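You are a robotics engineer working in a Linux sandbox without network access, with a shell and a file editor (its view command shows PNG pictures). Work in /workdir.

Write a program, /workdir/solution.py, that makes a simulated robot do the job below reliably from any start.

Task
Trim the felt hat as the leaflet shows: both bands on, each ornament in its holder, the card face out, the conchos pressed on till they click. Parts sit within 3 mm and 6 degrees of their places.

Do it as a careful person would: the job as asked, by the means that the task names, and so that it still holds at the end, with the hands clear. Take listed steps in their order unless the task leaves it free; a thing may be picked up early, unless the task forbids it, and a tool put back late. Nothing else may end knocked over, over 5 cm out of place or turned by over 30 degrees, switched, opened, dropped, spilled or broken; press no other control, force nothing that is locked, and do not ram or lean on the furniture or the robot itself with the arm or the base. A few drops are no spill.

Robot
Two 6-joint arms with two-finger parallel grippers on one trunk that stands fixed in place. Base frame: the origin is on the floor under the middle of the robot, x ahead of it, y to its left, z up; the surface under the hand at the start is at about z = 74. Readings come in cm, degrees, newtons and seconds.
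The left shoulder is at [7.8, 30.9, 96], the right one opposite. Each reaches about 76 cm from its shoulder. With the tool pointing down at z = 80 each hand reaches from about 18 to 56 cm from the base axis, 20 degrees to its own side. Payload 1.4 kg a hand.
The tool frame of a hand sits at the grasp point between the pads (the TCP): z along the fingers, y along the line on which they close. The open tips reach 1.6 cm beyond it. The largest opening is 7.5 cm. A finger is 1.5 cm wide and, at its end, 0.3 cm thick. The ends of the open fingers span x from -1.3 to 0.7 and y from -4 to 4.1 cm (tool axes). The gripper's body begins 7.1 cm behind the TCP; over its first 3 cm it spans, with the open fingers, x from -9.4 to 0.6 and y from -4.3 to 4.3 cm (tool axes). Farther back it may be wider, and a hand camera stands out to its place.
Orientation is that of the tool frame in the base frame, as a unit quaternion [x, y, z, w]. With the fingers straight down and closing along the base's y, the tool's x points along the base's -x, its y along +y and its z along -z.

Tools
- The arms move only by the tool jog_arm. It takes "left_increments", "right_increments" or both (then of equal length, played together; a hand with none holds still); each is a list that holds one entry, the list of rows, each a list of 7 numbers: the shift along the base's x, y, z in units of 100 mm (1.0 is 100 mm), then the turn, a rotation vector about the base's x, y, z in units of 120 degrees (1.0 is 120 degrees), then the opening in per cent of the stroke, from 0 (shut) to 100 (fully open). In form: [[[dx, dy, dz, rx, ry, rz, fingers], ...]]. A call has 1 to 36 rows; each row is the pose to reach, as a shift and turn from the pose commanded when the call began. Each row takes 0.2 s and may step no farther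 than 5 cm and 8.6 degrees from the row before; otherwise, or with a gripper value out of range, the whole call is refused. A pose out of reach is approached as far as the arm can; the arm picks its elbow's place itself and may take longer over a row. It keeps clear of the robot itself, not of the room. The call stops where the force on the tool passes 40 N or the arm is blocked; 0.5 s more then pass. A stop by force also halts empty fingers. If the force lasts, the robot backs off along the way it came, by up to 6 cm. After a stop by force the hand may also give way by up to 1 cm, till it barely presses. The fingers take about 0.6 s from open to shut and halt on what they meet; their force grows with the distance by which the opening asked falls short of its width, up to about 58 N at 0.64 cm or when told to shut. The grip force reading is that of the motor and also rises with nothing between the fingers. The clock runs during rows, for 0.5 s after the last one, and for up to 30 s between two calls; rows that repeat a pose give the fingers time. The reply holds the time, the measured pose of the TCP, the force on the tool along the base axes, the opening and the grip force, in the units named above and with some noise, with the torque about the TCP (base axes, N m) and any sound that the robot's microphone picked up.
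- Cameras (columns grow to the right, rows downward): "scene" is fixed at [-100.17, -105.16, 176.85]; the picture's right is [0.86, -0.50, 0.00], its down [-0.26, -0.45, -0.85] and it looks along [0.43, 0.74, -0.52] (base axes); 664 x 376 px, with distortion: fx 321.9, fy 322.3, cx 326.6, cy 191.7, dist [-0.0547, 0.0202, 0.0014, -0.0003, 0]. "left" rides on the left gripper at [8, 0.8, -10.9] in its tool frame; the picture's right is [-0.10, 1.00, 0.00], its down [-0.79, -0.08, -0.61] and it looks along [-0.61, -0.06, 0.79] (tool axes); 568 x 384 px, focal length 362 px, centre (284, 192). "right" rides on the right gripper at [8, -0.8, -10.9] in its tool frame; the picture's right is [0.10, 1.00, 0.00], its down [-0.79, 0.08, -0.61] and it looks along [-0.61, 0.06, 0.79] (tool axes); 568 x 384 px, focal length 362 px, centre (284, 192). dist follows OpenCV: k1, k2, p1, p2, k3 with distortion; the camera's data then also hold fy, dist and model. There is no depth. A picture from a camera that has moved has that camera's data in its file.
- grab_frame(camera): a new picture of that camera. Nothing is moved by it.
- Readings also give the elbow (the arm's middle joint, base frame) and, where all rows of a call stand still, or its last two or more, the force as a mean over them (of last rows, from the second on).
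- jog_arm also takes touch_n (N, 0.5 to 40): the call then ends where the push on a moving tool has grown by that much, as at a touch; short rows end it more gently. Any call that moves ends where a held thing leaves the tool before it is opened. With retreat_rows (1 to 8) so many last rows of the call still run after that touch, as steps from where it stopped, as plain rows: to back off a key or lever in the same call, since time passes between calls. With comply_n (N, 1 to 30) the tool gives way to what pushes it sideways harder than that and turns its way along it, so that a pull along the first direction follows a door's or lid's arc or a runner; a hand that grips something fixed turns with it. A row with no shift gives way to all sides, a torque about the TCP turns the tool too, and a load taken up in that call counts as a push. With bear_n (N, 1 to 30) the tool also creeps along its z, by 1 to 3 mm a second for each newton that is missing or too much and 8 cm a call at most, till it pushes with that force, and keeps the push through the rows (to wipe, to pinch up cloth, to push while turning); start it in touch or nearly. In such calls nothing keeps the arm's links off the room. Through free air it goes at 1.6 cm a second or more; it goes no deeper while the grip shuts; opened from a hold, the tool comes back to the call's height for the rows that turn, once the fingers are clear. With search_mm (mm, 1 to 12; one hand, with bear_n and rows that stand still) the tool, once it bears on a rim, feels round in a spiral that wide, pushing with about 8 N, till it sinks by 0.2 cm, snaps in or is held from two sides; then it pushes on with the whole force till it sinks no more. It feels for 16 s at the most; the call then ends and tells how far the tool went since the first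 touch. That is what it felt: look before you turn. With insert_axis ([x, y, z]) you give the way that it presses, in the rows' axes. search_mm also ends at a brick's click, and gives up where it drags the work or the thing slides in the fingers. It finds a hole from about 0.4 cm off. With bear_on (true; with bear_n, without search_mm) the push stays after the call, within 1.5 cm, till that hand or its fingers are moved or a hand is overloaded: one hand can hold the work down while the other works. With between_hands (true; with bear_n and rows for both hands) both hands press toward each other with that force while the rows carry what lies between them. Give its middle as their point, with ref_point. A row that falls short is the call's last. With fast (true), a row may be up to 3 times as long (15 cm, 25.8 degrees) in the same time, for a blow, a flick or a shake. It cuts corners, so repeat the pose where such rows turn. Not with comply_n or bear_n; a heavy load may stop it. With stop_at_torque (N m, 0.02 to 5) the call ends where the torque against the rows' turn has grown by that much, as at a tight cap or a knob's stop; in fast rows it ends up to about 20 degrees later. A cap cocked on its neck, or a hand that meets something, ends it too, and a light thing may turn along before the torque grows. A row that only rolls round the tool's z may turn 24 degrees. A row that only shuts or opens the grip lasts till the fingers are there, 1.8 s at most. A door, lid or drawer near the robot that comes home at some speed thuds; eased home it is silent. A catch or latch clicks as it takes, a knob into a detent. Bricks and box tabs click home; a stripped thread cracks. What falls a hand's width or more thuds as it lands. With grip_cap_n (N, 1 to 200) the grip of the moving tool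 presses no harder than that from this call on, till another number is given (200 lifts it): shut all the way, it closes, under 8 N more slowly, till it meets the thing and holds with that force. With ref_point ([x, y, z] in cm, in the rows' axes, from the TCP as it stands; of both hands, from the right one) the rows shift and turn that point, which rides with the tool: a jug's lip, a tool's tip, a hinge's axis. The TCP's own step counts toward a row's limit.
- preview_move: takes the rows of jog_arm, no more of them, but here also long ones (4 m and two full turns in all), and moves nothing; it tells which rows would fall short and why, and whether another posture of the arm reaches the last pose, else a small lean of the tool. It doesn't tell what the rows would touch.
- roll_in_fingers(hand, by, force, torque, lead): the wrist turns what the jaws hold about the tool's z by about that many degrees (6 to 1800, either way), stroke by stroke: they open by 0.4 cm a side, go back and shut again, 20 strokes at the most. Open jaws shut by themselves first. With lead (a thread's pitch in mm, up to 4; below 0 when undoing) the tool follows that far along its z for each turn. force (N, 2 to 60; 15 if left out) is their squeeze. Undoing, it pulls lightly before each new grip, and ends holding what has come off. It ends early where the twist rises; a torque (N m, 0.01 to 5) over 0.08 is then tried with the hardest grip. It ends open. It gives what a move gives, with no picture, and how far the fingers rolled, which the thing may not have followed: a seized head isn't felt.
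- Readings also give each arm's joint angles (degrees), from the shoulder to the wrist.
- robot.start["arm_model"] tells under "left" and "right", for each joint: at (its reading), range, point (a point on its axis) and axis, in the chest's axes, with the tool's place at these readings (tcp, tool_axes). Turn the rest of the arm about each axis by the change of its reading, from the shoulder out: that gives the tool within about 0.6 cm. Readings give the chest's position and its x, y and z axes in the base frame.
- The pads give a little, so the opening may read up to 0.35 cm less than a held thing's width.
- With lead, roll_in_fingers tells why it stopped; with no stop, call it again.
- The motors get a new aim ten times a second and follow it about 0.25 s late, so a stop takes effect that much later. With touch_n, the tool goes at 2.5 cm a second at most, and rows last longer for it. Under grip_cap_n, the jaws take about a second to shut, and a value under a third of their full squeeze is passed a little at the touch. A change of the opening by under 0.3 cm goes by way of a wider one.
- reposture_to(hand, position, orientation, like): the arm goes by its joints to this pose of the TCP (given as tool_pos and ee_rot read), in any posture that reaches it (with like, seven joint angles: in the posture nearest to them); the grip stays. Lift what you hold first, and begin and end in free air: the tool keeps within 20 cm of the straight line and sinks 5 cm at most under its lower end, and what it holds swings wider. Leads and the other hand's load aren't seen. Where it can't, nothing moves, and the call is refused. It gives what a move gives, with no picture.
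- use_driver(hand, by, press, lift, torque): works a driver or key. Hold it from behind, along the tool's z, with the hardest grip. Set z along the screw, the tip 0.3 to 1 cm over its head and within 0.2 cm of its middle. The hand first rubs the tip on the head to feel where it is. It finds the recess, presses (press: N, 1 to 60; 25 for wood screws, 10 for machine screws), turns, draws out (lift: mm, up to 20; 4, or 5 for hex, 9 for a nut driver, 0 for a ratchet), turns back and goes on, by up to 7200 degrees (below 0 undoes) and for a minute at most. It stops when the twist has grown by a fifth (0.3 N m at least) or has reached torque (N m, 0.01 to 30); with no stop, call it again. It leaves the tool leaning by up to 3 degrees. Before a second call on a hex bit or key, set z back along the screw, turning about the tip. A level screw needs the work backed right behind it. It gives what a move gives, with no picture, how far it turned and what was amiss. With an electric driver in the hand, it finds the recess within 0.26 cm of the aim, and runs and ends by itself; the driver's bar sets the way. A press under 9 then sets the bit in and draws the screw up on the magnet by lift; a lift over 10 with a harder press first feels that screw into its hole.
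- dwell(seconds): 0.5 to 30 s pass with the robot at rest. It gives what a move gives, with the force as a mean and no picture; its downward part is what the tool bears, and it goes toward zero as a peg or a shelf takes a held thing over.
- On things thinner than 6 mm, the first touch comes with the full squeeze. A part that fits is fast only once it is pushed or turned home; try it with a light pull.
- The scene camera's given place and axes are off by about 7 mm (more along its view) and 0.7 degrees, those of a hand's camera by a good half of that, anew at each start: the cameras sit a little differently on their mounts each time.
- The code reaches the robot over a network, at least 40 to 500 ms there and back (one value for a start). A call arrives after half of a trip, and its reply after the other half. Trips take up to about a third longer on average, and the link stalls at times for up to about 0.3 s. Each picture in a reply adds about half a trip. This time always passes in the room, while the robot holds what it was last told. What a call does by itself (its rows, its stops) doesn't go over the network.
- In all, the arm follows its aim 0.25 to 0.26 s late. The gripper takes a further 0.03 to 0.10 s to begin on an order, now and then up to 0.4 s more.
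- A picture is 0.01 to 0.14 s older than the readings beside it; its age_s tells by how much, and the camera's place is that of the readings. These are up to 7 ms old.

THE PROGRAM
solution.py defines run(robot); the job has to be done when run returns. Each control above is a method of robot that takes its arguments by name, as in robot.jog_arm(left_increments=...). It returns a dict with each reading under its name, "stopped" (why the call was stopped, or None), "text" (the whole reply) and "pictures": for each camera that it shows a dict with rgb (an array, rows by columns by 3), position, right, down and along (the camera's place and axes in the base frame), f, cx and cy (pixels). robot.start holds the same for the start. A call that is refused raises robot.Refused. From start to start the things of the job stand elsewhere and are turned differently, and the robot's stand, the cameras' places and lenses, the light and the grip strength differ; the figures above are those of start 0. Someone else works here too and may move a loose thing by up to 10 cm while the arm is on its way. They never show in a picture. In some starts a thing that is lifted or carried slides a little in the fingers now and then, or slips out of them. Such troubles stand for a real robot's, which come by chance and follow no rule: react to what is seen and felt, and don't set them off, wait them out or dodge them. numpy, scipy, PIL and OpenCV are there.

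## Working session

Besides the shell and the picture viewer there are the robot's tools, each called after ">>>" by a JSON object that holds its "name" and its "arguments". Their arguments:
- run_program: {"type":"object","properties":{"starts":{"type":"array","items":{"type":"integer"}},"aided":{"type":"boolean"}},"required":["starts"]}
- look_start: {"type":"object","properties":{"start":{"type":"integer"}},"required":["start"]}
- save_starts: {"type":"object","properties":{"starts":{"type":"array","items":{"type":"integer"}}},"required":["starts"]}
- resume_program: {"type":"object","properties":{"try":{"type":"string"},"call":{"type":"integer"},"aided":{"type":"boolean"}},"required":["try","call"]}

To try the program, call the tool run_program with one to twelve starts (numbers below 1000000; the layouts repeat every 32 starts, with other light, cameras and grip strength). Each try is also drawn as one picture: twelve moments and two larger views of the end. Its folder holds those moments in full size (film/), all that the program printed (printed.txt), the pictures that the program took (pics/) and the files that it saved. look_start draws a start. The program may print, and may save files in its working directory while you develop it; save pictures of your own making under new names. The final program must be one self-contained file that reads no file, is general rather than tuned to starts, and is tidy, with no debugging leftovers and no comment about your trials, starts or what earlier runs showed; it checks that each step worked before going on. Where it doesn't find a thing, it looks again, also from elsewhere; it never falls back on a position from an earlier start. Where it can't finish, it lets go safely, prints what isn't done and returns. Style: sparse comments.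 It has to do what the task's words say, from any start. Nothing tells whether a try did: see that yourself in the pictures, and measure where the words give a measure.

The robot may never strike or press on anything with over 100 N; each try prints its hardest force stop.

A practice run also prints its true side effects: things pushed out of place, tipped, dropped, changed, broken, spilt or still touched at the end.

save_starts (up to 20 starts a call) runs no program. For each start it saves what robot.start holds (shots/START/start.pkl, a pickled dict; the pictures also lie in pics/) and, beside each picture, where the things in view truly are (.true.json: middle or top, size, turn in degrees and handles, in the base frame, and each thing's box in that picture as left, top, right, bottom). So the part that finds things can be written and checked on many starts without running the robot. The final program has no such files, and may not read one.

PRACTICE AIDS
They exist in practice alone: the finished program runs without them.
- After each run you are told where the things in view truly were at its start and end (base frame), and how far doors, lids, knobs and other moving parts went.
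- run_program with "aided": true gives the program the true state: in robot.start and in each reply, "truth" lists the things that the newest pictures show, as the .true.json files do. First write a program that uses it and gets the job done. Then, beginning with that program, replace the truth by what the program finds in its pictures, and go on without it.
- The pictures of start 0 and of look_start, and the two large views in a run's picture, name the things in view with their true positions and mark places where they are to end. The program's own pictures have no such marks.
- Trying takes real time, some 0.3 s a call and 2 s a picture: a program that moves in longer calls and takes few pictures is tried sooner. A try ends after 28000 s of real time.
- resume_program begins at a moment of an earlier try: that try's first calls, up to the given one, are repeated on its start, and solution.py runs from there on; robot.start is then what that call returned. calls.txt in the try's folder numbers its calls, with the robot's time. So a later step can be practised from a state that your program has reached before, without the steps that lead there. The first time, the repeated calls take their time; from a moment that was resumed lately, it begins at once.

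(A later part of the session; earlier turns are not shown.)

```bash
cd /workdir && cp -r dev/src dev/src_035 && cat dev/src/55_ornament.py dev/src/80_run.py
```

```text
    # ------------------------------------------------------------ the card, the picks, the feathers and the flower

    def ornament_grasps(self, name):
        """Grasps as (cost, tool pose, way out): on the faces, or from any side round the flower's ball."""
        kind = KINDS[name]
        if name == 'flower':
            poses = [(abs(pitch) / 40 + abs(roll) / 15, aim((0, 0, 10), yaw, pitch) @ turn('x', roll) @ shift(z=-0.5))
                     for yaw in range(0, 181, 30) for pitch in (-10, 0, 8, 16) for roll in (0, 12, -12, 24, -24)]
            return [(cost, grasp, -2.3 * grasp[:3, 2]) for cost, grasp in poses]
        best, downs = 28 * (name == 'card'), (1.5, 3.5, 5.5, 6.6) if name in FEATHERS else (0.8,)
        return [(abs(pitch - best) / 40 + k / 3, aim((0, 0, kind.length - down), yaw, pitch), (down + 1.8) * UP)
                for k, down in enumerate(downs) for yaw in (0, 180) for pitch in range(-20, 41, 5)]

    def plan_ornament(self, arm, name):
        """A grasp with which the camera sees both the foot and its holder.

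        A round stem may be spun in its rack by the closing fingers; it may also go in twisted, and be turned afterwards.
        A feather may lean outward, to leave the inner finger more room.
        """
        scene, seat, options = self.scene, self.seat(name), []
        spins, twists = ((0, 25, -25), (0, 20, -20, 40, -40, 60, -60)) if name in TUBES else ((0,), (0,))
        tangent = np.cross(UP, unit(-inv(SEATS[name][1])[:3, 3] * (1, 1, 0)))
        leans = [screw(np.r_[0, 0, 0, angle * tangent]) for angle in ((0, 4) if name in FEATHERS else (0,))]
        for (cost, grasp, out), spin, lean in itertools.product(self.ornament_grasps(name), spins, leans):
            eye, rack = grasp @ MOUNT[arm.hand], scene[name] @ turn('z', spin)
            slant = np.degrees(np.arccos(unit(eye[:3, 3])[2]))
            cost += (max(0, 19 - slant) / 4 + max(0, slant - 30) / 8 + abs(spin) / 12 + tilt_of(lean) / 5) * (name in TUBES)
            taking = [rack @ grasp, rack @ shift(z=3.6) @ grasp, arm.eased(rack @ shift(*out) @ grasp)]
            leaving = [seat @ lean @ grasp, arm.eased(seat @ lean @ shift(*out) @ grasp)]
            if arm.picture.project(inv(eye)[:3, 3])[1] < 22 or min(slack(arm.joints_for(T)) for T in taking + leaving) < 2:
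                continue
            for twist in twists:
                there = seat @ lean @ turn('z', twist)
                mouth = carry(seat, (0, 0, 2.6 if name in TUBES else 1.6))
                if scene.clear_line(carry(there, eye[:3, 3] + 2.5 * UP), mouth, list(SEATS), 0.3):
                    poses = [*taking, *(there @ shift(z=z) @ grasp for z in (0, 2.5, 5.2)), *leaving]
                    options.append((cost + abs(twist) / 30, poses, 2 * KINDS[name].depth + 0.7, (grasp, out, twist, lean, spin)))
        return self.rank(arm, options, [name])

    def sight_ornament(self, arm, name, bearer, pose, spread):
        """Whether an ornament stands at this place, as seen from the front or else from the sides."""
        scene, kind = self.scene, KINDS[name]
        for side in (0, 30, -30):
            scene.put(name, pose, spread, bearer, 2 * UP)
            yaws = heading(scene[bearer]) + 90 + side + np.array([0, 20, -20, 40, -40])
            seen = arm.view(carry(scene[name], 0.6 * kind.length * UP), yaws, 54, 23, [name])
            trace('sight', name, seen, self.misfit(name))
            if seen and seen[name][0]:
                return True
            if seen and seen[bearer][1] > 15 and not seen[bearer][0] and bearer not in self.vouched:
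                raise Moved(bearer)
        return False

    def lift_ornament(self, arm, name):
        scene, (board, x) = self.scene, RACKS[name]
        stuck = scene.bearer[name] == 'leather band' and name == 'card'
        if not (stuck and self.sight_ornament(arm, name, 'leather band', SEATS[name][1] @ shift(z=0.7), (0.7, 0.1, 0.5, 3, 20, 3))):
            taken = scene.bearer[name] != board
            if not self.sight_ornament(arm, name, board, shift(x, 11.78, 0.8), (0.1, 0.1, 0.02, 2.5, 2.5, 4)) and taken:
                scene.forget(name)
                raise Hopeless(f'the {name} has fallen')
        plan = self.plan_ornament(arm, name)
        if not plan:
            raise Hopeless(f'the {arm.hand} hand cannot bring the {name} to its holder')
        (grasp, self.out, self.twist, self.lean, spin), width = plan[1], 2 * KINDS[name].depth
        trace('plan', name, plan[0], heading(grasp), tilt_of(grasp @ DOWN), grasp[2, 3], self.twist, spin, tilt_of(self.lean))
        off = self.take(arm, name, turn('z', spin) @ grasp, carry(turn('z', spin), self.out), 4.2 if name in FEATHERS else width + 2.2 + abs(spin) / 30, width)
        aside = scene[scene.bearer[name]][:3, :3] @ (-0.25 * scene.value[name][0, 3], -4.5, 0)
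        spread = (0.1, 0.1, 0.1, 2, 2, 2.5) if width > 1 else (0.12, 0.04, 0.1, 0.7, 2, 0.6)
        slip = screw(off * ((1, 0, 1, 0, 1, 1) if width > 1 else (1, 0, 1, 0, 1, 0)))
        held = slip @ inv(grasp), spread, arm.hand, grasp[:3, 3]
        scene.put(name, *held)
        if arm.withdraw(4.2 * scene[name][:3, 2]) < (3.3 if board == 'feather board' else 2.5):
            self.let_go(arm)
            raise Failed(f'the {name} does not come out of its rack')
        arm.withdraw(aside + UP, 0.6)
        arm.look()
        if name == 'card':
            scene.track(name, arm.picture)
        else:
            self.tip = Tip(scene, name, arm.picture, *held)
            trace('tip', name, self.tip.pixel, self.tip.score(arm.picture).ravel()[self.tip.belief.argmax()])

    def fit_ornament(self, name):
        scene, arm = self.scene, self.use(SIDES[RACKS[name][0]])
        if not arm.load:
            self.lift_ornament(arm, name)
        (self.pocket if name == 'card' else self.thread)(arm, name)
        trace('release', name, self.misfit(name))
        arm.set_fingers(arm.grip + 0.9)
        scene.put(name, SEATS[name][1] @ self.lean, LYING, 'leather band')
        arm.withdraw(scene[name][:3, :3] @ (self.out + 1.2 * unit(self.out)))
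        if not self.sight_ornament(arm, name, 'leather band', SEATS[name][1], (0.12, 0.12, 0.15, 3, 3, 4)) or tilt_of(scene[name]) > 11:
            raise Failed(f'the {name} is not seated')

    def sight_line(self, arm):
        """The way from the held thing's foot to the camera, for each cm of height, in the thing's frame."""
        eye = (inv(self.scene.value[arm.load]) @ MOUNT[arm.hand])[:3, 3]
        return eye / eye[2]

    def thread(self, arm, name):
        """Lead a stem along the line of sight into its tube. If it lands on the rim, learn the rim's height and try again."""
        scene, mouth, fault = self.scene, 2.55, 0

        def tip():
            return carry(inv(self.seat(name)) @ scene[name], fault * self.sight_line(arm)) - mouth * UP

        def astray():
            return np.linalg.norm(tip()[:2]) > 0.45

        def goal(z, peck=(0, 0), twist=self.twist):
            held, stance = scene.value[name] @ shift(*fault * self.sight_line(arm)), self.lean @ turn('z', twist)
            slope = carry(stance, self.sight_line(arm)) * (1, 1, 0)
            aside = peck[0] * unit(slope) + peck[1] * np.cross(unit(slope), UP) + slope * min(z, 1) * (z > -0.3)
            return self.seat(name) @ shift(*aside + (0, 0, mouth + z)) @ stance @ inv(held), held[:3, 3]

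        def sink(depth, peck=(0, 0)):
            """Push down in steps for as long as the stem follows."""
            stalls = 0
            while (before := tip()[2]) > depth and stalls < 2 and not (before > -0.5 and astray()):
                arm.nudge(*goal(max(min(before, 0) - 0.6 - 0.3 * stalls, 0.05 - mouth), peck), free=False)
                stalls += tip()[2] > before - 0.15
            return tip()[2] <= depth

        outward = scene['leather band'][:3, :3] @ unit(SEATS[name][1][:3, 3] * (1, 1, 0))
        for k, peck in enumerate(((0, 0), (0, 0), (0.15, 0), (-0.1, 0), (0, 0), (0, 0.13), (0, -0.13), (0.28, 0), (-0.25, 0))):
            if k % 4 == 0:
                for move, z, distance in ((arm.slide if k else arm.travel, 2.6, 1.6), (arm.slide, 1.4, 1.2)):
                    move(shift(*distance * outward) @ goal(z)[0])
                    self.recheck(arm)
                    self.tip.update(arm.picture)
                    trace('tip', name, self.tip.pixel, self.tip.score(arm.picture).ravel()[self.tip.belief.argmax()])
                arm.slide(goal(1.0)[0])
            arm.settle(*goal(0.55, peck), 0.12, 3)
            self.recheck(arm)
            arm.settle(*goal(0.35, peck), 0.07, 3)
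            arm.nudge(*goal(-0.2, peck), free=False)
            entered = sink(-0.85, np.multiply(peck, 0.5))
            trace('peck', name, peck, fault, tip())
            if entered:
                self.recheck(arm)
                trace('in', name, tip())
                if not astray() and (sink(0.4 - mouth) or tip()[2] < 0.75 - mouth):
                    break
            elif tip()[2] < 0.6:
                fault = np.clip(fault - 0.6 * tip()[2], -0.5, 0.8)
            arm.withdraw(max(0.7 - tip()[2], 0.5) * UP)
        else:
            raise Failed(f'the {name} does not go into its holder')
        if self.twist:
            for twist in np.linspace(self.twist, 0, abs(self.twist) // 10 + 1)[1:]:
                arm.follow([arm.joints_for(goal(0.25 - mouth, twist=twist)[0])], free=False)
            self.recheck(arm)
            arm.nudge(*goal(0.15 - mouth, twist=0), free=False)

    def pocket(self, arm, name):
        """Dip one corner of the card into the pocket, slide it to the end wall, and right the card as it sinks."""
        scene, mouth, back_wall = self.scene, 1.54, 0.65
        side = np.sign(self.sight_line(arm)[0])

        def corners():
            """The near and the far corner, from the place where the end wall meets the mouth."""
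            P = carry(inv(self.seat(name)) @ scene[name], [(-1.9 * side, 0, 0), (1.9 * side, 0, 0)])
            return P * (side, 1, 1) + (1.99, 0, -mouth)

        def goal(x, y, z, tilt=12):
            corner = scene.value[name] @ shift(-1.9 * side)
            return self.seat(name) @ shift(side * (x - 1.99), y, mouth + z) @ turn('y', -side * tilt) @ inv(corner), corner[:3, 3]

        def correct(axis, by):
            """A touch tells what the picture cannot: how far off the card is along the line of sight."""
            way = self.sight_line(arm) + (1.9 * side / 12, 0, 0)
            scene.value[name] = scene.value[name] @ shift(*way * np.clip(by / abs(way[axis]), -0.45, 0.45))

        arm.travel(goal(1.2, -0.5, 2.4)[0])
        self.recheck(arm)
        if name in self.troubles:
            self.refit(arm)
        arm.settle(*goal(0.8, -0.5, 1.1), 0.15, 3)
        self.recheck(arm)
        for back in (0.1, 0.15, 0, 0.28, 0.1, -0.1, 0.2):
            arm.settle(*goal(0.8, -0.35, 0.4), 0.12, 3)
            self.recheck(arm)
            arm.settle(*goal(0.7, back, 0.25), 0.07, 3)
            for z in (-0.3, -0.65, -0.9):
                if corners()[0, 2] > -0.42:
                    arm.nudge(*goal(0.6, back, z), free=False)
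            trace('dip', name, corners())
            if corners()[0, 2] < -0.3:
                for x in (0.05, -0.35):
                    arm.nudge(*goal(x, 0, -0.45, 9), free=False)
                    self.recheck(arm)
                    trace('slid', name, corners())
                    if corners()[0, 0] > x + 0.25:
                        break
                correct(0, -0.7 * corners()[0, 0])
                for z, tilt in ((-0.8, 7), (-1.05, 4), (-1.35, 0)):
                    if corners()[1, 2] > -0.55:
                        arm.nudge(*goal(0, 0, z, tilt), free=False)
                        trace('sink', name, corners())
                if corners()[1, 2] < -0.5:
                    break
            else:
                correct(2, 0.8 * (back_wall * (corners()[0, 2] > 0.15) - corners()[0, 2]))
            arm.nudge(*goal(0.4, 0, 0.45), free=False)
        else:
            raise Failed('the card does not go into its pocket')
        self.recheck(arm)
        for _ in range(3):
            if corners()[:, 2].max() > 0.35 - mouth:
                arm.nudge(*goal(0.09, 0, 0.05 - mouth, 0), free=False)
        if corners()[:, 2].max() > 0.7 - mouth:
            raise Failed('the card sticks in its pocket')
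        for _ in range(3):
            # The seated card is a handle by which to turn the band square on the hat.
            askew = heading(scene.value['leather band'])
            if abs(askew) > 1.5:
                T, point = goal(0.09, 0, 0.2 - mouth, 0)
                arm.nudge(scene['hat'] @ turn('z', -askew - 0.5 * np.sign(askew)) @ inv(scene['hat']) @ T, point, False)
                for band in ('leather band', 'bead band'):
                    scene.doubt(band, (0.03, 0.03, 0, 0, 0, 0.5 * abs(askew)))
                self.recheck(arm)
                trace('square', askew, heading(scene.value['leather band']), tru('leather band'), tru('hat'))

    # ------------------------------------------------------------ the steps in their order

    def back_off(self):
        """Raise both hands out of whatever they are in."""
        for arm in self.arms.values():
            if arm.asked == 0 and not arm.load:
                arm.set_fingers(2)
            if arm.tool[2, 3] < 92:
                arm.withdraw(5 * UP)

    def put_back(self, arm):
        arm.travel(shift(z=3.6) @ arm.origin)
        arm.look()
        self.let_go(arm)

    def let_go(self, arm):
        """Lower the held thing to where it was taken from."""
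        name = arm.load
        arm.slide(arm.origin, 0.3, False)
        arm.set_fingers(arm.grip + 1)
        self.scene.hand_over(name, None, LYING)
        arm.withdraw(6 * UP)

    def recover(self, failure):
        self.back_off()
        if isinstance(failure, (Moved, Dropped)):
            if failure.name in CONCHOS:
                self.scene.put(failure.name, shift(*self.scene[failure.name][:2, 3], TABLE))
            elif failure.name not in RACKS:
                self.find_again('hat' if failure.name in self.done else failure.name)

    def attempt(self, name, step, *arguments):
        """Try a step several times. If it does not work, leave the hands empty."""
        self.vouched, failure = set(), None
        for self.misses in range(5):
            try:
                if failure:
                    self.recover(failure)
                step(*arguments)
                self.done.append(name)
                trace('DONE', name)
                return True
            except Failed as trouble:
                failure = self.troubles[name] = trouble
                trace('FAILED', name, failure)
                if isinstance(failure, Hopeless):
                    break
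        self.back_off()
        if self.holder(name):
            self.put_back(self.holder(name))
        return False

    def trim(self):
        if (self.attempt('survey', self.survey) and self.attempt('hat', self.turn_hat)
                and all(self.attempt(name, self.fit_band, name) for name in ('leather band', 'bead band'))):
            for name in ORDER + CONCHOS:
                if name == 'flower':
                    self.attempt('hat', self.draw_hat_in)
                if name not in self.done:
                    self.attempt(name, self.fit_concho if name in CONCHOS else self.fit_ornament, name)
        for hand, arm in self.arms.items():
            arm.travel(REST[hand])


def run(robot):
    job = Job(robot)
    try:
        job.trim()
    except (Failed, robot.Refused) as failure:
        print(f'Stopped: {failure}')
    for name in ('leather band', 'bead band', *ORDER):
        if name not in job.done:
            print(f'Not done: {name}. {job.troubles.get(name, "")}')
```

```bash
cd /workdir && cat dev/src/40_motion.py
```

```text
# ---------------------------------------------------------------- motion

STROKE = 7.5
TIPS = 1.3 * UP
JITTER = np.array([0.13, 0.18, 0.18, 0.14, 0.12, 0.15])
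GIVE = np.array([0.7, 0.7, 0.7, 1.2, 4.5, 4.5])
FINGER = np.array([(0.5, 0.15, 1.22, 0.2), (-0.4, 0.15, 1.2, 0.2), (0.5, 0.2, 0.4, 0.25), (-1.1, 0.2, 0.4, 0.25),
                   (0.5, 0.3, -0.8, 0.3), (-0.7, 0.3, -0.8, 0.3), (-1.9, 0.3, -0.8, 0.3),
                   (0.3, 0.55, -2.5, 0.5), (-1.6, 0.5, -2.5, 0.5), (-3.4, 0.45, -2.5, 0.45),
                   (0, 1.1, -4.4, 0.8), (-2.8, 1, -4.4, 0.8), (-5.6, 0.9, -4.3, 0.7),
                   (-0.3, 1.5, -6, 1.1), (-4.4, 1.5, -6, 1.1), (-8.5, 1.5, -6, 1.1)])
PALM = np.array([(x, y, -8.6, 1.5) for x in (-8, -4.4, -0.9) for y in (-2.9, 0, 2.9)]
                + [(-4.4, 0, -12, 3.2), (-4.4, 0, -16.6, 3.5), (3.5, 0, -12.5, 2), (8.6, 0, -11.8, 2.7)])


class Failed(Exception):
    pass


class Hopeless(Failed):
    """A failure that another try would not mend."""


class Moved(Failed):
    def __init__(self, name):
        super().__init__(f'the {name} is not where it was')
        self.name = name


class Dropped(Failed):
    def __init__(self, name):
        super().__init__(f'the {name} slipped out of the fingers')
        self.name = name


def friction(q):
    return np.array([0.35, 0.82 + 0.85 * np.sin(np.radians(q[1])), 0.76, 0.66, 0.58, 0.6])


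class Arm:
    def __init__(self, robot, scene, hand):
        self.robot, self.scene, self.hand = robot, scene, hand
        self.heard, self.grip, self.origin = '', 0, None
        self.read(robot.start)
        scene.trust_start(hand)
        self.sent, self.asked = self.reading, self.opening
        self.bias, self.trim, self.adrift = np.zeros(6), 0.8, False
        self.picture = self.develop(robot.start)

    def read(self, reply):
        self.reply = reply
        self.heard += str(reply.get('heard', ''))
        self.reading = frame(Rotation.from_quat(reply[self.hand + '_ee_rot']).as_matrix(), reply[self.hand + '_tool_pos'])
        self.opening = reply[self.hand + '_grip_width']
        self.q = inverse(self.hand, self.reading)
        self.scene.advance(self.hand, self.q)

    def develop(self, reply):
        return Picture(self.hand, reply['pictures'][self.hand], self.q, self.opening)

    def look(self):
        """Take a picture and fit the things in it. Returns (found, expected) edge points by name."""
        reply = self.robot.grab_frame(camera=self.hand)
        self.heard += str(reply.get('heard', ''))
        self.picture = self.develop(reply)
        self.seen = self.scene.watch(self.picture)
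        return self.seen

    @property
    def tool(self):
        self.scene.joints[self.hand] = self.q
        return self.scene[self.hand]

    @property
    def load(self):
        return next((name for name, holder in self.scene.bearer.items() if holder == self.hand), None)

    def joints_for(self, T):
        q = inverse(self.hand, inv(self.scene.value[self.hand, 'stand']) @ T)
        return None if q is None else q - self.scene.error(self.hand)

    def eased(self, T):
        """A pose in free air, with the wrist leant toward the shoulder if it is too far off otherwise."""
        axis = np.cross(unit((T[:3, 3] - BASE[self.hand]) * (1, 1, 0)), UP)
        leant = (moved(T, np.r_[0, 0, 0, angle * axis]) for angle in (0, 4, 8, 12))
        return next((pose for pose in leant if (q := self.joints_for(pose)) is not None and slack(q) > 4 and q[2] > 35), T)

    def rows(self, poses):
        fingers = float(np.clip(100 * self.asked / STROKE, 0, 100))
        return {self.hand + '_increments': [[[*np.round(gap(T, self.sent) / (10, 10, 10, 120, 120, 120), 7).tolist(), fingers] for T in poses]]}

    def allows(self, T, opening=STROKE):
        """Whether the robot agrees that the tool gets there; it is asked only near its body, and judges by the present opening."""
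        q = self.joints_for(T)
        if q[2] < 125 and (T[0, 3] > 31 or T[2, 3] > 93):
            return True
        if self.asked > opening + 0.2:
            self.set_fingers(opening)
        raised = np.array([0.6 * q[0], 0, 100, 80, 0, q[5]])
        poses = [forward(self.hand, joints) for joints in ((self.q + raised) / 2, raised, (raised + 4 * q) / 5, q + (0, -1, 2, -1, 0, 0))]
        return "robot's body" not in self.robot.preview_move(**self.rows(poses))['text']

    def play(self, poses, opening=None, **options):
        """Command these poses, one a row. Returns why the robot stopped early, or None."""
        self.asked = self.asked if opening is None else opening
        steps = []
        for last, T in zip([self.sent, *poses], poses):
            d = gap(T, last)
            n = int(max(np.linalg.norm(d[:3]) / 4.5, np.linalg.norm(d[3:]) / 8)) + 1
            steps += [moved(last, d * k / n) for k in range(1, n)] + [T]
        for k in range(0, len(steps), 36):
            self.read(self.robot.jog_arm(**self.rows(steps[k:k + 36]), **options))
            self.sent = steps[k:k + 36][-1]
            stop = self.reply['stopped'] or ('short' in self.reply['text'] and 'a row fell short')
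            if stop:
                self.anchor()
            if self.load and self.asked == 0 and (self.opening < 0.5 * self.grip - 0.04 or 'left the' in str(stop)):
                name = self.load
                self.scene.hand_over(name, None, np.zeros(6))
                raise Dropped(name)
            if stop:
                return stop
        return None

    def anchor(self):
        """After a stop the arm's command is unknown, so it is sent to the pose in which it stands."""
        self.sent, self.trim, self.adrift = self.reading, 0.9, False
        position, orientation, joints = (self.reply[f'{self.hand}_{key}'] for key in ('tool_pos', 'ee_rot', 'joint angles'))
        try:
            self.read(self.robot.reposture_to(hand=self.hand, position=position, orientation=orientation, like=joints))
        except self.robot.Refused:
            self.adrift = True

    def follow(self, path, pace=1.0, free=True, strain=0):
        """Run along a joint path. Each joint's command leads by its friction and by a bias that is learnt in free air."""
        poses, last = [], self.q
        for q in path:
            speed = max(np.linalg.norm(gap(forward(self.hand, q), forward(self.hand, last))[:3]) / 2.2, np.abs(q - last).max() / 6)
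            n = int(speed / pace) + 1
            lead = self.bias + strain + friction(q) * np.clip((q - last) / 0.05, -1, 1)
            poses += [forward(self.hand, last + (q - last) * k / n + lead) for k in range(1, n + 1)]
            last = q
        stop = self.play(poses + poses[-1:] * min(2, len(poses) - 1))
        if free and not stop:
            self.bias = np.clip(self.bias + self.trim * np.clip(last - self.q, -1.2 * self.trim, 1.2 * self.trim), -2, 2)
            self.trim = max(0.25, 0.7 * self.trim)
        return stop

    def straight(self, start, goal):
        d = gap(goal, start)
        n = int(max(np.linalg.norm(d[:3]), np.linalg.norm(d[3:]) / 4)) + 1
        path = [self.joints_for(moved(start, d * k / n)) for k in range(1, n + 1)]
        return path if min(map(slack, path)) > 0.5 else None

    def slide(self, goal, pace=0.6, free=True):
        path = self.straight(self.tool, goal)
        if path is None:
            raise Failed('a place is out of reach')
        return self.follow(path, pace, free)

    def withdraw(self, way, pace=0.4):
        """Move the tool along a vector, as far as the arm reaches. Returns how far it got."""
        start = self.tool
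        for part in np.arange(1, 0.1, -0.1):
            goal = shift(*part * way) @ start
            if path := self.straight(start, goal if self.load else self.eased(goal)):
                self.follow(path, pace)
                if gap(goal, self.tool)[:3] @ unit(way) > 0.7:
                    self.follow(path[-1:], pace)
                break
        return gap(self.tool, start)[:3] @ unit(way)

    def set_fingers(self, opening, **options):
        return self.play([self.sent] * 2, opening, **options)

    def jacobian(self, point):
        """Shift and turn of a point of the tool for a degree of each joint."""
        at, q = shift(*point), self.q + self.scene.error(self.hand)
        return np.array([gap(forward(self.hand, q + 0.01 * e) @ at, forward(self.hand, q) @ at) / 0.01 for e in np.eye(6)]).T

    def drag(self, poses, push):
        """Bear down with the fingertips and lead them level through these poses.

        The soft joints are commanded beyond their places by what the force takes; its level part is learnt from the lag.
        """
        force, last = np.array([0.0, 0, -push]), poses[0]
        for k, T in enumerate([poses[0]] * 2 + poses[1:] + [poses[-1]] * 3):
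            if k == 2:
                force[:2] = 0.6 * push * unit(carry(T - last, TIPS)[:2])
            q, last = self.joints_for(shift(z=carry(self.tool - last, TIPS)[2] - 0.2) @ T), T
            strain = GIVE * 0.573 * (force @ self.jacobian(TIPS)[:3]) * (0.6 if k == 0 else 1)
            if slack(q) < 0 or self.follow([q], 0.35, False, strain):
                break
            lag = carry(T - self.tool, TIPS)[:2]
            trace('drag', lag, force, carry(self.tool - T, TIPS)[2], self.reply[self.hand + '_wrist_force'])
            if k > len(poses) - 1 and np.linalg.norm(lag) < 0.5:
                break
            force[:2] = np.clip(force[:2] + 1.8 * lag, -2 * push, 2 * push)
        self.follow([self.q], free=False)

    def nudge(self, goal, point=(0, 0, 0), free=True):
        """One small step that brings a point of the tool to its goal, by as few joints as will do: each adds jitter."""
        weight = np.array([1, 1, 0.6, 0.06, 0.06, 0.06])
        J, options = self.jacobian(point) * weight[:, None], []
        want = gap(goal @ shift(*point), self.tool @ shift(*point)) * weight
        for used in itertools.product((0, 1), repeat=6):
            part = J * used
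            change = np.linalg.solve(part.T @ part + 3e-4 * np.eye(6), part.T @ want)
            options.append((np.sum((J @ change - want) ** 2) + 0.7 * np.sum((part * JITTER) ** 2), change))
        return self.follow([self.q + min(options, key=lambda option: option[0])[1]], free=free)

    def settle(self, goal, point=(0, 0, 0), tolerance=0.1, tries=4):
        for _ in range(tries):
            left = gap(goal @ shift(*point), self.tool @ shift(*point))
            if np.linalg.norm(left * (1, 1, 0.5, 0.04, 0.04, 0.04)) < tolerance:
                break
            self.nudge(goal, point)

    def clearance(self, joints, opening, cargo=None, skip=(), low=0):
        """The least distance between the arm, with what it carries, and the room, for each posture.

        Fingertips that are meant to come down near a surface count as so much higher (low).
        """
        points = []
        for q, width in zip(joints, np.broadcast_to(opening, len(joints))):
            finger = FINGER + (0, width / 2, 0, 0)
            balls = np.vstack([finger, finger * (1, -1, 1, 1), PALM] + ([] if cargo is None else [cargo]))
            _, elbow, wrist, _, tool = self.scene.links(self.hand, q)
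            points.append(np.r_[carry(tool, balls[:, :3]) + np.outer(balls[:, 2] > 0, low * UP), np.linspace(wrist[:3, 3], elbow[:3, 3], 6)])
        return (self.scene.distance(np.array(points), skip) - np.r_[balls[:, 3], [3.4] * 6]).min(1)

    def cargo(self):
        if self.load:
            balls = KINDS[self.load].balls
            return np.c_[carry(self.scene.value[self.load], balls[:, :3]), balls[:, 3]]

    def waypoints(self, T, count, rng):
        """Postures above and behind a pose."""
        stops = []
        for k in range(count):
            inward = (BASE[self.hand] - T[:3, 3]) * (1, 1, 0) * rng.uniform(0, 0.4) * (k % 3 == 1)
            q = self.joints_for(shift(*inward + rng.normal(0, 2 * k / count, 3) + (0, 0, rng.uniform(1, 16))) @ T)
            if k % 3 == 2 or slack(q) < 3:
                lift = rng.uniform(3, 35)
                q = self.joints_for(T) + (0, -lift, lift * rng.uniform(0, 1.2), 0, 0, 0) + rng.normal(0, (4, 0, 0, 15, 8, 12))
            if slack(q) > 3 and q[2] < 130:
                stops.append(q)
        return stops

    def route(self, goal, opening):
        """A short joint path through free air, from a road map whose legs are tested as they are needed."""
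        end = self.joints_for(goal)
        if slack(end) < 0.5:
            raise Failed('a place is out of reach')
        cargo, rng = self.cargo(), np.random.default_rng(0)
        room, ends = self.clearance([self.q, end], opening, cargo), np.array([self.tool[:3, 3], goal[:3, 3]])

        def free(path):
            places = np.array([self.scene.links(self.hand, q)[-1, :3, 3] for q in path])
            wanted = np.minimum(2.2, (room + 0.25 * np.linalg.norm(places[:, None] - ends, axis=2)).min(1) - 0.3)
            return self.clearance(path, opening, cargo) > wanted

        for count in (0, 18, 60, 150):
            nodes = np.array([self.q, end, *self.waypoints(self.tool, count, rng), *self.waypoints(goal, count, rng)])
            nodes = nodes[np.r_[True, True, free(nodes)[2:]]]
            lengths = np.abs((nodes[:, None] - nodes) * (1, 1, 1, 0.6, 0.6, 0.3)).max(2) + 4
            tested = set()
            while len(tested) < 400 and (before := dijkstra(lengths, False, 1, True)[1])[0] >= 0:
                way = [0]
                while way[-1] != 1:
                    way.append(before[way[-1]])
                for a, b in sorted(set(map(tuple, np.sort([way[:-1], way[1:]], 0).T)) - tested):
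                    tested.add((a, b))
                    if not free(np.linspace(nodes[a], nodes[b], int(lengths[a, b] / 1.5) + 1)[1:-1]).all():
                        lengths[a, b] = lengths[b, a] = 0
                        break
                else:
                    return nodes[way[1:]]
        raise Failed('there is no free way')

    def travel(self, goal, opening=None):
        """Go to a pose through free air. Fingers that are to open wider do so on arrival."""
        if self.adrift:
            self.anchor()
        if opening is not None and opening < self.asked - 0.2:
            self.set_fingers(opening)
        corners = self.route(goal, self.opening)
        self.trim = max(self.trim, 0.5)
        stop = self.follow([q for q in corners for _ in range(2)][:-1], pace=0.7 if self.load else 1.0)
        if stop and np.abs(self.q - corners[-1]).max() > 3:
            raise Failed(f'the {self.hand} arm stopped on its way: {stop}')
        if opening is not None and opening > self.asked + 0.2:
            self.set_fingers(opening)

    def bearing(self, point):
        return np.degrees(np.arctan2(*(point - BASE[self.hand])[1::-1]))

    def gaze(self, target, distance, yaw, tilt):
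        """The tool pose whose camera sees the target above the fingers, along yaw and tilted from the vertical."""
        T = aim((0, 0, 0), yaw, tilt - 26)
        return shift(*(target - distance * aim((0, 0, 0), yaw, tilt)[:3, 2] - (T @ MOUNT[self.hand])[:3, 3])) @ T

    def view(self, target, yaws, tilt=35, distance=22, skip=(), floor=TABLE):
        """Look at a point from a free place, along one of the yaws (the first is best). Returns None if there is none."""
        options = []
        for (k, yaw), lean, more in itertools.product(enumerate(yaws), (0, -10, 10, -20, 20), (0, 4, 9, 16)):
            T = self.gaze(target, distance + more, yaw, tilt + lean)
            if slack(self.joints_for(T)) > 5 and T[2, 3] > floor:
                options.append((k + abs(lean) / 12 + more / 5, T))
        opening = self.opening if self.load else STROKE
        for _, T in sorted(options, key=lambda option: option[0]):
            if (self.clearance([self.joints_for(T)], opening, self.cargo())[0] > 2
                    and self.scene.clear_line((T @ MOUNT[self.hand])[:3, 3], target, skip) and self.allows(T)):
                try:
                    self.travel(T, None if self.load else STROKE)
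                except Failed:
                    continue
                return self.look()
```

```bash
cd /workdir && grep -v "^[0-9]* [0-9]* drag" runs/035_start235/trace.txt | cut -c1-260 | sed -n 1,70p
```

```text
[9 22s] found feather board [32.42 28.07 74.  ] -88.73 | ((32.50 28.00 75.90) -90.00 0 (74.00 77.80))
[9 22s] found leather band [29.22 27.77 74.82] -88.90 | ((28.80 27.60 76.20) -90.00 0 (74.80 77.60))
[22 79s] found pick board [ 29.6  -35.42  74.  ] -89.93 | ((29.50 -35.20 75.50) -91.00 0 (74.00 77.00))
[22 79s] found bead band [ 24.99 -35.27  76.13] -90.00 | ((25.00 -35.10 76.00) -91.00 0 (75.60 76.40))
[26 116s] found hat [34.64 -4.89 74.  ] 4.93 | ((34.90 -4.80 79.60) 5.00 0 (74.00 85.20))
[26 116s] leaflet ([67.37 -2.82 74.  ] -98.06)
[26 116s] DONE survey
[28 150s] studs 0.17 0 hat 72/84
[31 155s] look None hat 43/54
[33 158s] drag [0.18 0.12] [ 0.  0. -7.] 0.11 (-5.20 -3.00 4.20)
[34 158s] drag [ 0.34 -0.05] [ 0.32  0.22 -7.  ] 0.01 (-6.40 -3.60 9.60)
[35 160s] drag [-0.08  0.51] [-0.59 -4.16 -7.  ] 0.11 (5.10 6.70 5.80)
[36 162s] drag [-0.52 -1.04] [-0.74 -3.23 -7.  ] 0.17 (4.90 6.70 5.50)
[37 164s] drag [-0.26  0.96] [-1.67 -5.11 -7.  ] 0.14 (6.60 5.30 6.10)
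[38 166s] drag [-1.15 -0.39] [-2.13 -3.37 -7.  ] 0.17 (6.30 4.60 5.10)
[39 167s] drag [-0.69 -0.04] [-4.21 -4.07 -7.  ] 0.13 (5.70 3.20 6.40)
[40 169s] drag [-1.11 -0.46] [-5.45 -4.15 -7.  ] 0.13 (6.80 4.10 7.30)
[41 171s] drag [-1.09 -0.38] [-7.45 -4.98 -7.  ] 0.12 (6.70 3.60 7.80)
[42 173s] drag [-0.52  0.31] [-9.41 -5.66 -7.  ] 0.09 (7.70 4.00 10.20)
[43 175s] drag [-0.93  0.37] [-10.34  -5.09  -7.  ] 0.06 (7.20 2.80 11.50)
[44 177s] drag [-0.5   0.37] [-12.02  -4.43  -7.  ] 0.03 (7.00 -0.80 12.90)
[45 179s] drag [-1.24  0.62] [-12.92  -3.75  -7.  ] 0.03 (10.00 -1.50 15.00)
[46 181s] drag [-1.21  0.57] [-14.    -2.64  -7.  ] -0.02 (5.40 -3.80 20.20)
[47 182s] drag [-1.21  0.54] [-14.    -1.61  -7.  ] -0.01 (6.40 -5.20 20.00)
[48 183s] drag [-1.21  0.52] [-14.    -0.64  -7.  ] -0.01 (7.10 -4.00 19.10)
[49 184s] stroke right 4.94 -88.34 [36.27 -5.38] True ((30.10 -6.40 79.60) -53.00 0 (74.00 85.20))
[55 194s] found hat [30.04 -6.37 74.  ] -52.96 | ((30.10 -6.40 79.60) -53.00 0 (74.00 85.20))
[57 202s] studs 0.14 0 pick bo 22/22 hat 77/89
[63 209s] look None hat 36/46
[66 213s] drag [0.38 0.26] [ 0.  0. -7.] 0.19 (-4.50 -2.60 2.80)
[67 213s] drag [0.38 0.08] [ 0.68  0.47 -7.  ] 0.09 (-4.30 -3.10 7.90)
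[68 215s] drag [ 0.16 -0.04] [-1.34 -3.98 -7.  ] 0.13 (4.10 4.90 7.20)
[69 216s] drag [-0.04 -0.25] [-1.06 -4.05 -7.  ] 0.15 (3.40 6.20 5.30)
[70 217s] drag [-0.16 -0.38] [-1.13 -4.5  -7.  ] 0.05 (1.70 5.50 11.60)
[71 219s] drag [-0.47 -0.16] [-1.42 -5.18 -7.  ] 0.13 (3.80 5.80 6.50)
[72 220s] drag [-0.66 -0.22] [-2.27 -5.46 -7.  ] 0.05 (3.00 4.30 12.80)
[73 222s] drag [-0.91 -0.04] [-3.45 -5.87 -7.  ] 0.14 (5.00 5.90 7.40)
[74 223s] drag [-1.03  0.02] [-5.09 -5.94 -7.  ] -0.01 (4.30 4.30 14.70)
[75 225s] drag [0.44 0.65] [-6.95 -5.9  -7.  ] 0.11 (4.20 1.70 10.20)
[76 226s] drag [0.47 0.51] [-6.16 -4.72 -7.  ] 0.06 (0.00 -0.90 14.20)
[77 227s] drag [0.35 0.41] [-5.32 -3.79 -7.  ] 0.04 (-0.80 -1.70 14.20)
[78 228s] drag [0.33 0.38] [-4.69 -3.06 -7.  ] 0.05 (-2.10 -1.30 13.30)
[79 229s] stroke right -52.73 -90.06 [34.47 -5.27] True ((30.20 -6.40 79.60) -65.00 0 (74.00 85.20))
[85 239s] found hat [30.15 -6.36 74.  ] -64.90 | ((30.20 -6.40 79.60) -65.00 0 (74.00 85.20))
[87 247s] studs 0.12 0 pick bo 28/28 hat 80/88
[92 254s] look None pick bo 0/10 hat 36/45
[94 256s] drag [0.46 0.21] [ 0.  0. -7.] 0.15 (0.60 -0.10 5.00)
[95 257s] drag [0.42 0.18] [ 0.83  0.38 -7.  ] 0.08 (-5.40 -3.60 8.30)
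[96 258s] drag [0.23 0.19] [-0.91 -4.1  -7.  ] 0.11 (2.70 5.00 6.30)
[97 260s] drag [0.14 0.  ] [-0.5  -3.75 -7.  ] 0.02 (-1.30 4.40 12.50)
[98 261s] drag [-0.14 -0.18] [-0.25 -3.74 -7.  ] 0.11 (3.90 5.50 6.60)
[99 262s] drag [-0.32 -0.06] [-0.51 -4.06 -7.  ] 0.11 (4.00 5.70 5.20)
[100 263s] drag [-0.42 -0.06] [-1.09 -4.17 -7.  ] 0.04 (3.40 5.10 12.50)
[101 264s] drag [-0.75 -0.06] [-1.84 -4.28 -7.  ] 0.12 (4.50 4.40 6.00)
[102 266s] drag [-0.81  0.  ] [-3.19 -4.39 -7.  ] 0.04 (4.70 4.30 12.90)
[103 267s] drag [-0.65  0.02] [-4.66 -4.38 -7.  ] -0.03 (5.60 2.30 16.00)
[104 268s] drag [-0.54  0.02] [-5.83 -4.34 -7.  ] -0.06 (6.10 2.70 14.80)
[105 268s] drag [-0.49 -0.02] [-6.81 -4.3  -7.  ] -0.06 (6.80 2.60 15.90)
[106 269s] stroke right -64.66 -88.30 [35.36 -4.68] True ((30.40 -6.50 79.60) -66.00 0 (74.00 85.20))
[112 280s] found hat [30.39 -6.37 74.  ] -66.29 | ((30.40 -6.50 79.60) -66.00 0 (74.00 85.20))
[114 288s] studs 0.16 0 pick bo 28/28 hat 83/88
[120 295s] look None pick bo 0/11 hat 37/46
[122 298s] drag [0.19 0.14] [ 0.  0. -7.] 0.31 (-3.10 -1.30 1.40)
[123 299s] drag [0.34 0.01] [ 0.35  0.24 -7.  ] 0.07 (-0.50 -0.30 8.40)
[124 300s] drag [0.14 0.09] [-1.28 -4.   -7.  ] 0.10 (3.70 5.00 4.50)
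[125 301s] drag [ 0.05 -0.07] [-1.03 -3.84 -7.  ] 0.04 (0.60 5.40 12.40)
[126 303s] drag [-0.11 -0.13] [-0.94 -3.96 -7.  ] 0.04 (1.80 4.70 10.80)
[127 304s] drag [-0.4 -0.2] [-1.15 -4.21 -7.  ] 0.12 (2.80 4.50 6.00)
[128 305s] drag [-0.46 -0.12] [-1.86 -4.56 -7.  ] 0.05 (2.50 3.40 13.00)
[129 307s] drag [-0.65 -0.11] [-2.69 -4.78 -7.  ] 0.05 (5.30 5.20 14.00)
```

```bash
cd /workdir && grep -E "stroke|studs|found|FAILED|DONE" runs/035_start224/trace.txt | cut -c1-220 | sed -n 1,60p; echo; grep -E "stroke|FAILED" runs/035_start244/trace.txt | cut -c1-220
```

```text
[8 20s] found feather board [37.45 12.9  74.  ] -89.65 | ((37.50 13.00 75.90) -90.00 0 (74.00 77.80))
[8 20s] found leather band [34.3  12.59 74.8 ] -89.72 | ((33.80 12.60 76.20) -90.00 0 (74.80 77.60))
[21 84s] found pick board [ 37.98 -48.71  74.  ] -87.90 | ((38.20 -48.60 75.50) -88.00 0 (74.00 77.00))
[21 84s] found bead band [ 33.31 -48.94  76.06] -87.89 | ((33.70 -48.80 76.00) -88.00 0 (75.60 76.40))
[25 123s] found hat [ 38.49 -17.62  74.  ] 89.82 | ((38.70 -17.40 79.60) 90.00 0 (74.00 85.20))
[25 123s] DONE survey
[27 158s] studs 0.23 0 feather 31/33 hat 77/95
[48 198s] stroke right 90.10 -9.75 [ 39.41 -17.  ] True ((39.80 -21.20 79.60) 39.00 0 (74.00 85.20))
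[54 212s] found hat [ 39.69 -21.43  74.  ] 38.74 | ((39.80 -21.20 79.60) 39.00 0 (74.00 85.20))
[56 224s] studs 0.21 0 hat 67/79
[78 271s] stroke right 38.80 -47.23 [ 40.73 -18.15] True ((36.30 -23.50 79.80) -10.00 1 (73.90 85.70))
[84 286s] found hat [ 36.17 -23.7   74.  ] -10.42 | ((36.30 -23.50 79.70) -10.00 1 (73.90 85.60))
[86 296s] studs 0.26 0 hat 64/77
[114 338s] stroke right -10.27 -77.43 [ 38.75 -19.05] True ((32.80 -23.60 80.30) -36.00 3 (73.70 86.80))
[120 352s] found hat [ 32.58 -24.22  74.01] -35.76 | ((32.60 -23.60 80.20) -36.00 3 (73.60 86.80))
[122 362s] studs 0.27 0 pick bo 0/16 hat 61/91
[148 404s] stroke right -35.56 -86.56 [ 39.55 -18.94] True ((32.30 -23.30 80.40) -42.00 4 (73.60 87.20))
[154 418s] found hat [ 32.29 -23.64  74.01] -41.86 | ((32.10 -23.20 80.20) -42.00 3 (73.50 86.90))
[156 429s] studs 0.25 359 pick bo 0/22 hat 62/101
[182 472s] stroke right -40.99 -89.84 [ 40.26 -18.7 ] True ((32.20 -23.20 80.40) -43.00 4 (73.60 87.20))
[188 487s] found hat [ 31.96 -23.69  74.01] -42.16 | ((32.00 -23.20 80.20) -43.00 3 (73.50 86.90))
[190 496s] studs 0.27 0 pick bo 0/34 hat 67/102
[214 534s] stroke right -42.48 -90.22 [ 36.98 -17.97] True ((30.60 -21.20 79.60) -54.00 0 (74.00 85.20))
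[220 547s] found hat [ 30.74 -21.08  73.99] -54.00 | ((30.60 -21.20 79.60) -54.00 0 (74.00 85.20))
[222 556s] studs 0.26 0 pick bo 22/22 hat 87/122
[222 556s] FAILED hat the hat cannot be turned | ((30.60 -21.20 79.60) -54.00 0 (74.00 85.20))
[225 562s] studs 0.26 0 pick bo 21/24 hat 96/123
[240 585s] stroke right -53.89 -84.41 [ 31.27 -21.1 ] True ((28.10 -22.30 79.60) -65.00 0 (74.00 85.20))
[246 599s] found hat [ 28.05 -22.33  74.  ] -65.04 | ((28.10 -22.30 79.60) -65.00 0 (74.00 85.20))
[248 609s] studs 0.27 0 pick bo 0/52 hat 62/83
[267 639s] stroke right -65.01 -88.55 [ 31.44 -21.32] True ((30.70 -21.80 79.60) -84.00 0 (74.00 85.20))
[273 654s] found hat [ 30.58 -21.85  73.99] -83.78 | ((30.60 -21.80 79.60) -84.00 0 (74.00 85.20))
[276 663s] studs 0.23 0 pick bo 0/50 hat 57/81
[276 663s] DONE hat | ((30.60 -21.80 79.60) -84.00 0 (74.00 85.20))
[314 743s] DONE leather band | ((30.10 -21.70 75.90) -83.00 0 (74.50 77.30))
[317 753s] FAILED bead band the bead band is not where it was | ((33.00 -50.80 76.00) -84.00 0 (75.60 76.40))
[323 769s] found bead band [ 32.82 -51.15  76.02] 95.95 | ((33.00 -50.80 76.00) -84.00 0 (75.60 76.40))
[358 852s] DONE bead band | ((30.60 -21.40 77.70) -85.00 0 (77.30 78.10))
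[410 938s] FAILED card the card is not seated | [ 0.59 -9.59  3.3 ] 0.00 4 74.80
[425 964s] FAILED card there is no free way | [ 0.59 -9.59  3.3 ] 0.00 4 74.80
[439 991s] FAILED card there is no free way | [ 0.59 -9.59  3.3 ] 0.00 4 74.80
[453 1015s] FAILED card there is no free way | [ 0.59 -9.59  3.3 ] 0.00 4 74.80
[506 1111s] FAILED card the card sticks in its pocket | [ 0.42 -9.29  4.2 ] -2.00 16 75.20
[775 1392s] DONE concho 1
[847 1530s] DONE concho 2
[926 1670s] DONE concho 3
[975 1764s] DONE star | [ 5.81 -7.79  4.2 ] 6.00 4 74.70
[1021 1856s] DONE heart | [ 8.93 -5.34  4.  ] 13.00 2 74.80
[1073 1960s] DONE daisy | [10.34 -2.27  4.1 ] 19.00 2 74.80
[1073 1960s] DONE hat | ((30.90 -21.30 79.60) -82.00 0 (74.00 85.20))
[1117 2057s] FAILED flower the flower is not seated | [-3.24 -9.02  5.8 ] -5.00 5 74.70
[1125 2077s] FAILED flower the flower has fallen | [-3.24 -9.02  5.8 ] -5.00 5 74.70
[1128 2084s] FAILED red the left hand cannot bring the red to its holder | [-39.22  25.35   6.9 ] -10.00 2 74.80
[1174 2171s] FAILED teal the teal is not seated | [-9.38 -5.29  7.4 ] -13.00 5 74.70
[1182 2190s] FAILED teal the teal has fallen | [-9.38 -5.29  7.4 ] -13.00 5 74.70
[1227 2270s] FAILED pheasant the pheasant is not seated | [-10.79  -2.31   8.1 ] -18.00 4 74.70
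[1234 2288s] FAILED pheasant the pheasant has fallen | [-10.02  -2.54   8.1 ] -11.00 5 74.70

[52 193s] stroke right -3.90 -89.76 [ 42.85 -20.86] True ((44.20 -20.00 79.60) -42.00 0 (74.00 85.20))
[74 244s] stroke right -41.83 -89.35 [ 43.11 -20.72] True ((45.00 -20.10 79.60) -62.00 0 (74.00 85.20))
[96 289s] stroke right -61.27 -89.65 [ 43.01 -20.99] True ((45.40 -20.50 79.60) -73.00 0 (74.00 85.20))
[116 333s] stroke right -73.21 -90.23 [ 42.99 -21.08] True ((45.40 -20.70 79.60) -79.00 0 (74.00 85.20))
[140 381s] stroke right -78.43 -89.49 [ 42.72 -21.14] True ((45.40 -20.70 79.60) -79.00 0 (74.00 85.20))
[159 425s] stroke right -78.75 -90.16 [ 43.09 -21.42] True ((45.40 -21.00 79.60) -82.00 0 (74.00 85.20))
[183 474s] FAILED leather band the leather band is not where it was | ((38.80 12.80 76.20) -89.00 0 (74.80 77.60))
[597 1196s] FAILED heart the heart does not come out of its rack | [28.73  7.12  1.8 ] 13.00 123 74.00
[605 1216s] FAILED heart the heart has fallen | [28.73  7.12  1.8 ] 13.00 123 74.00
[648 1280s] FAILED daisy the hat is not where it was | [10.54 -2.34  4.4 ] 18.00 1 75.10
[719 1402s] stroke right -81.44 -81.59 [ 41.86 -17.72] False ((41.80 -17.10 79.60) -82.00 0 (74.00 85.20))
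[845 1648s] FAILED teal the teal is not where it was | [-19.85  15.09   7.5 ] 17.00 2 74.80
```

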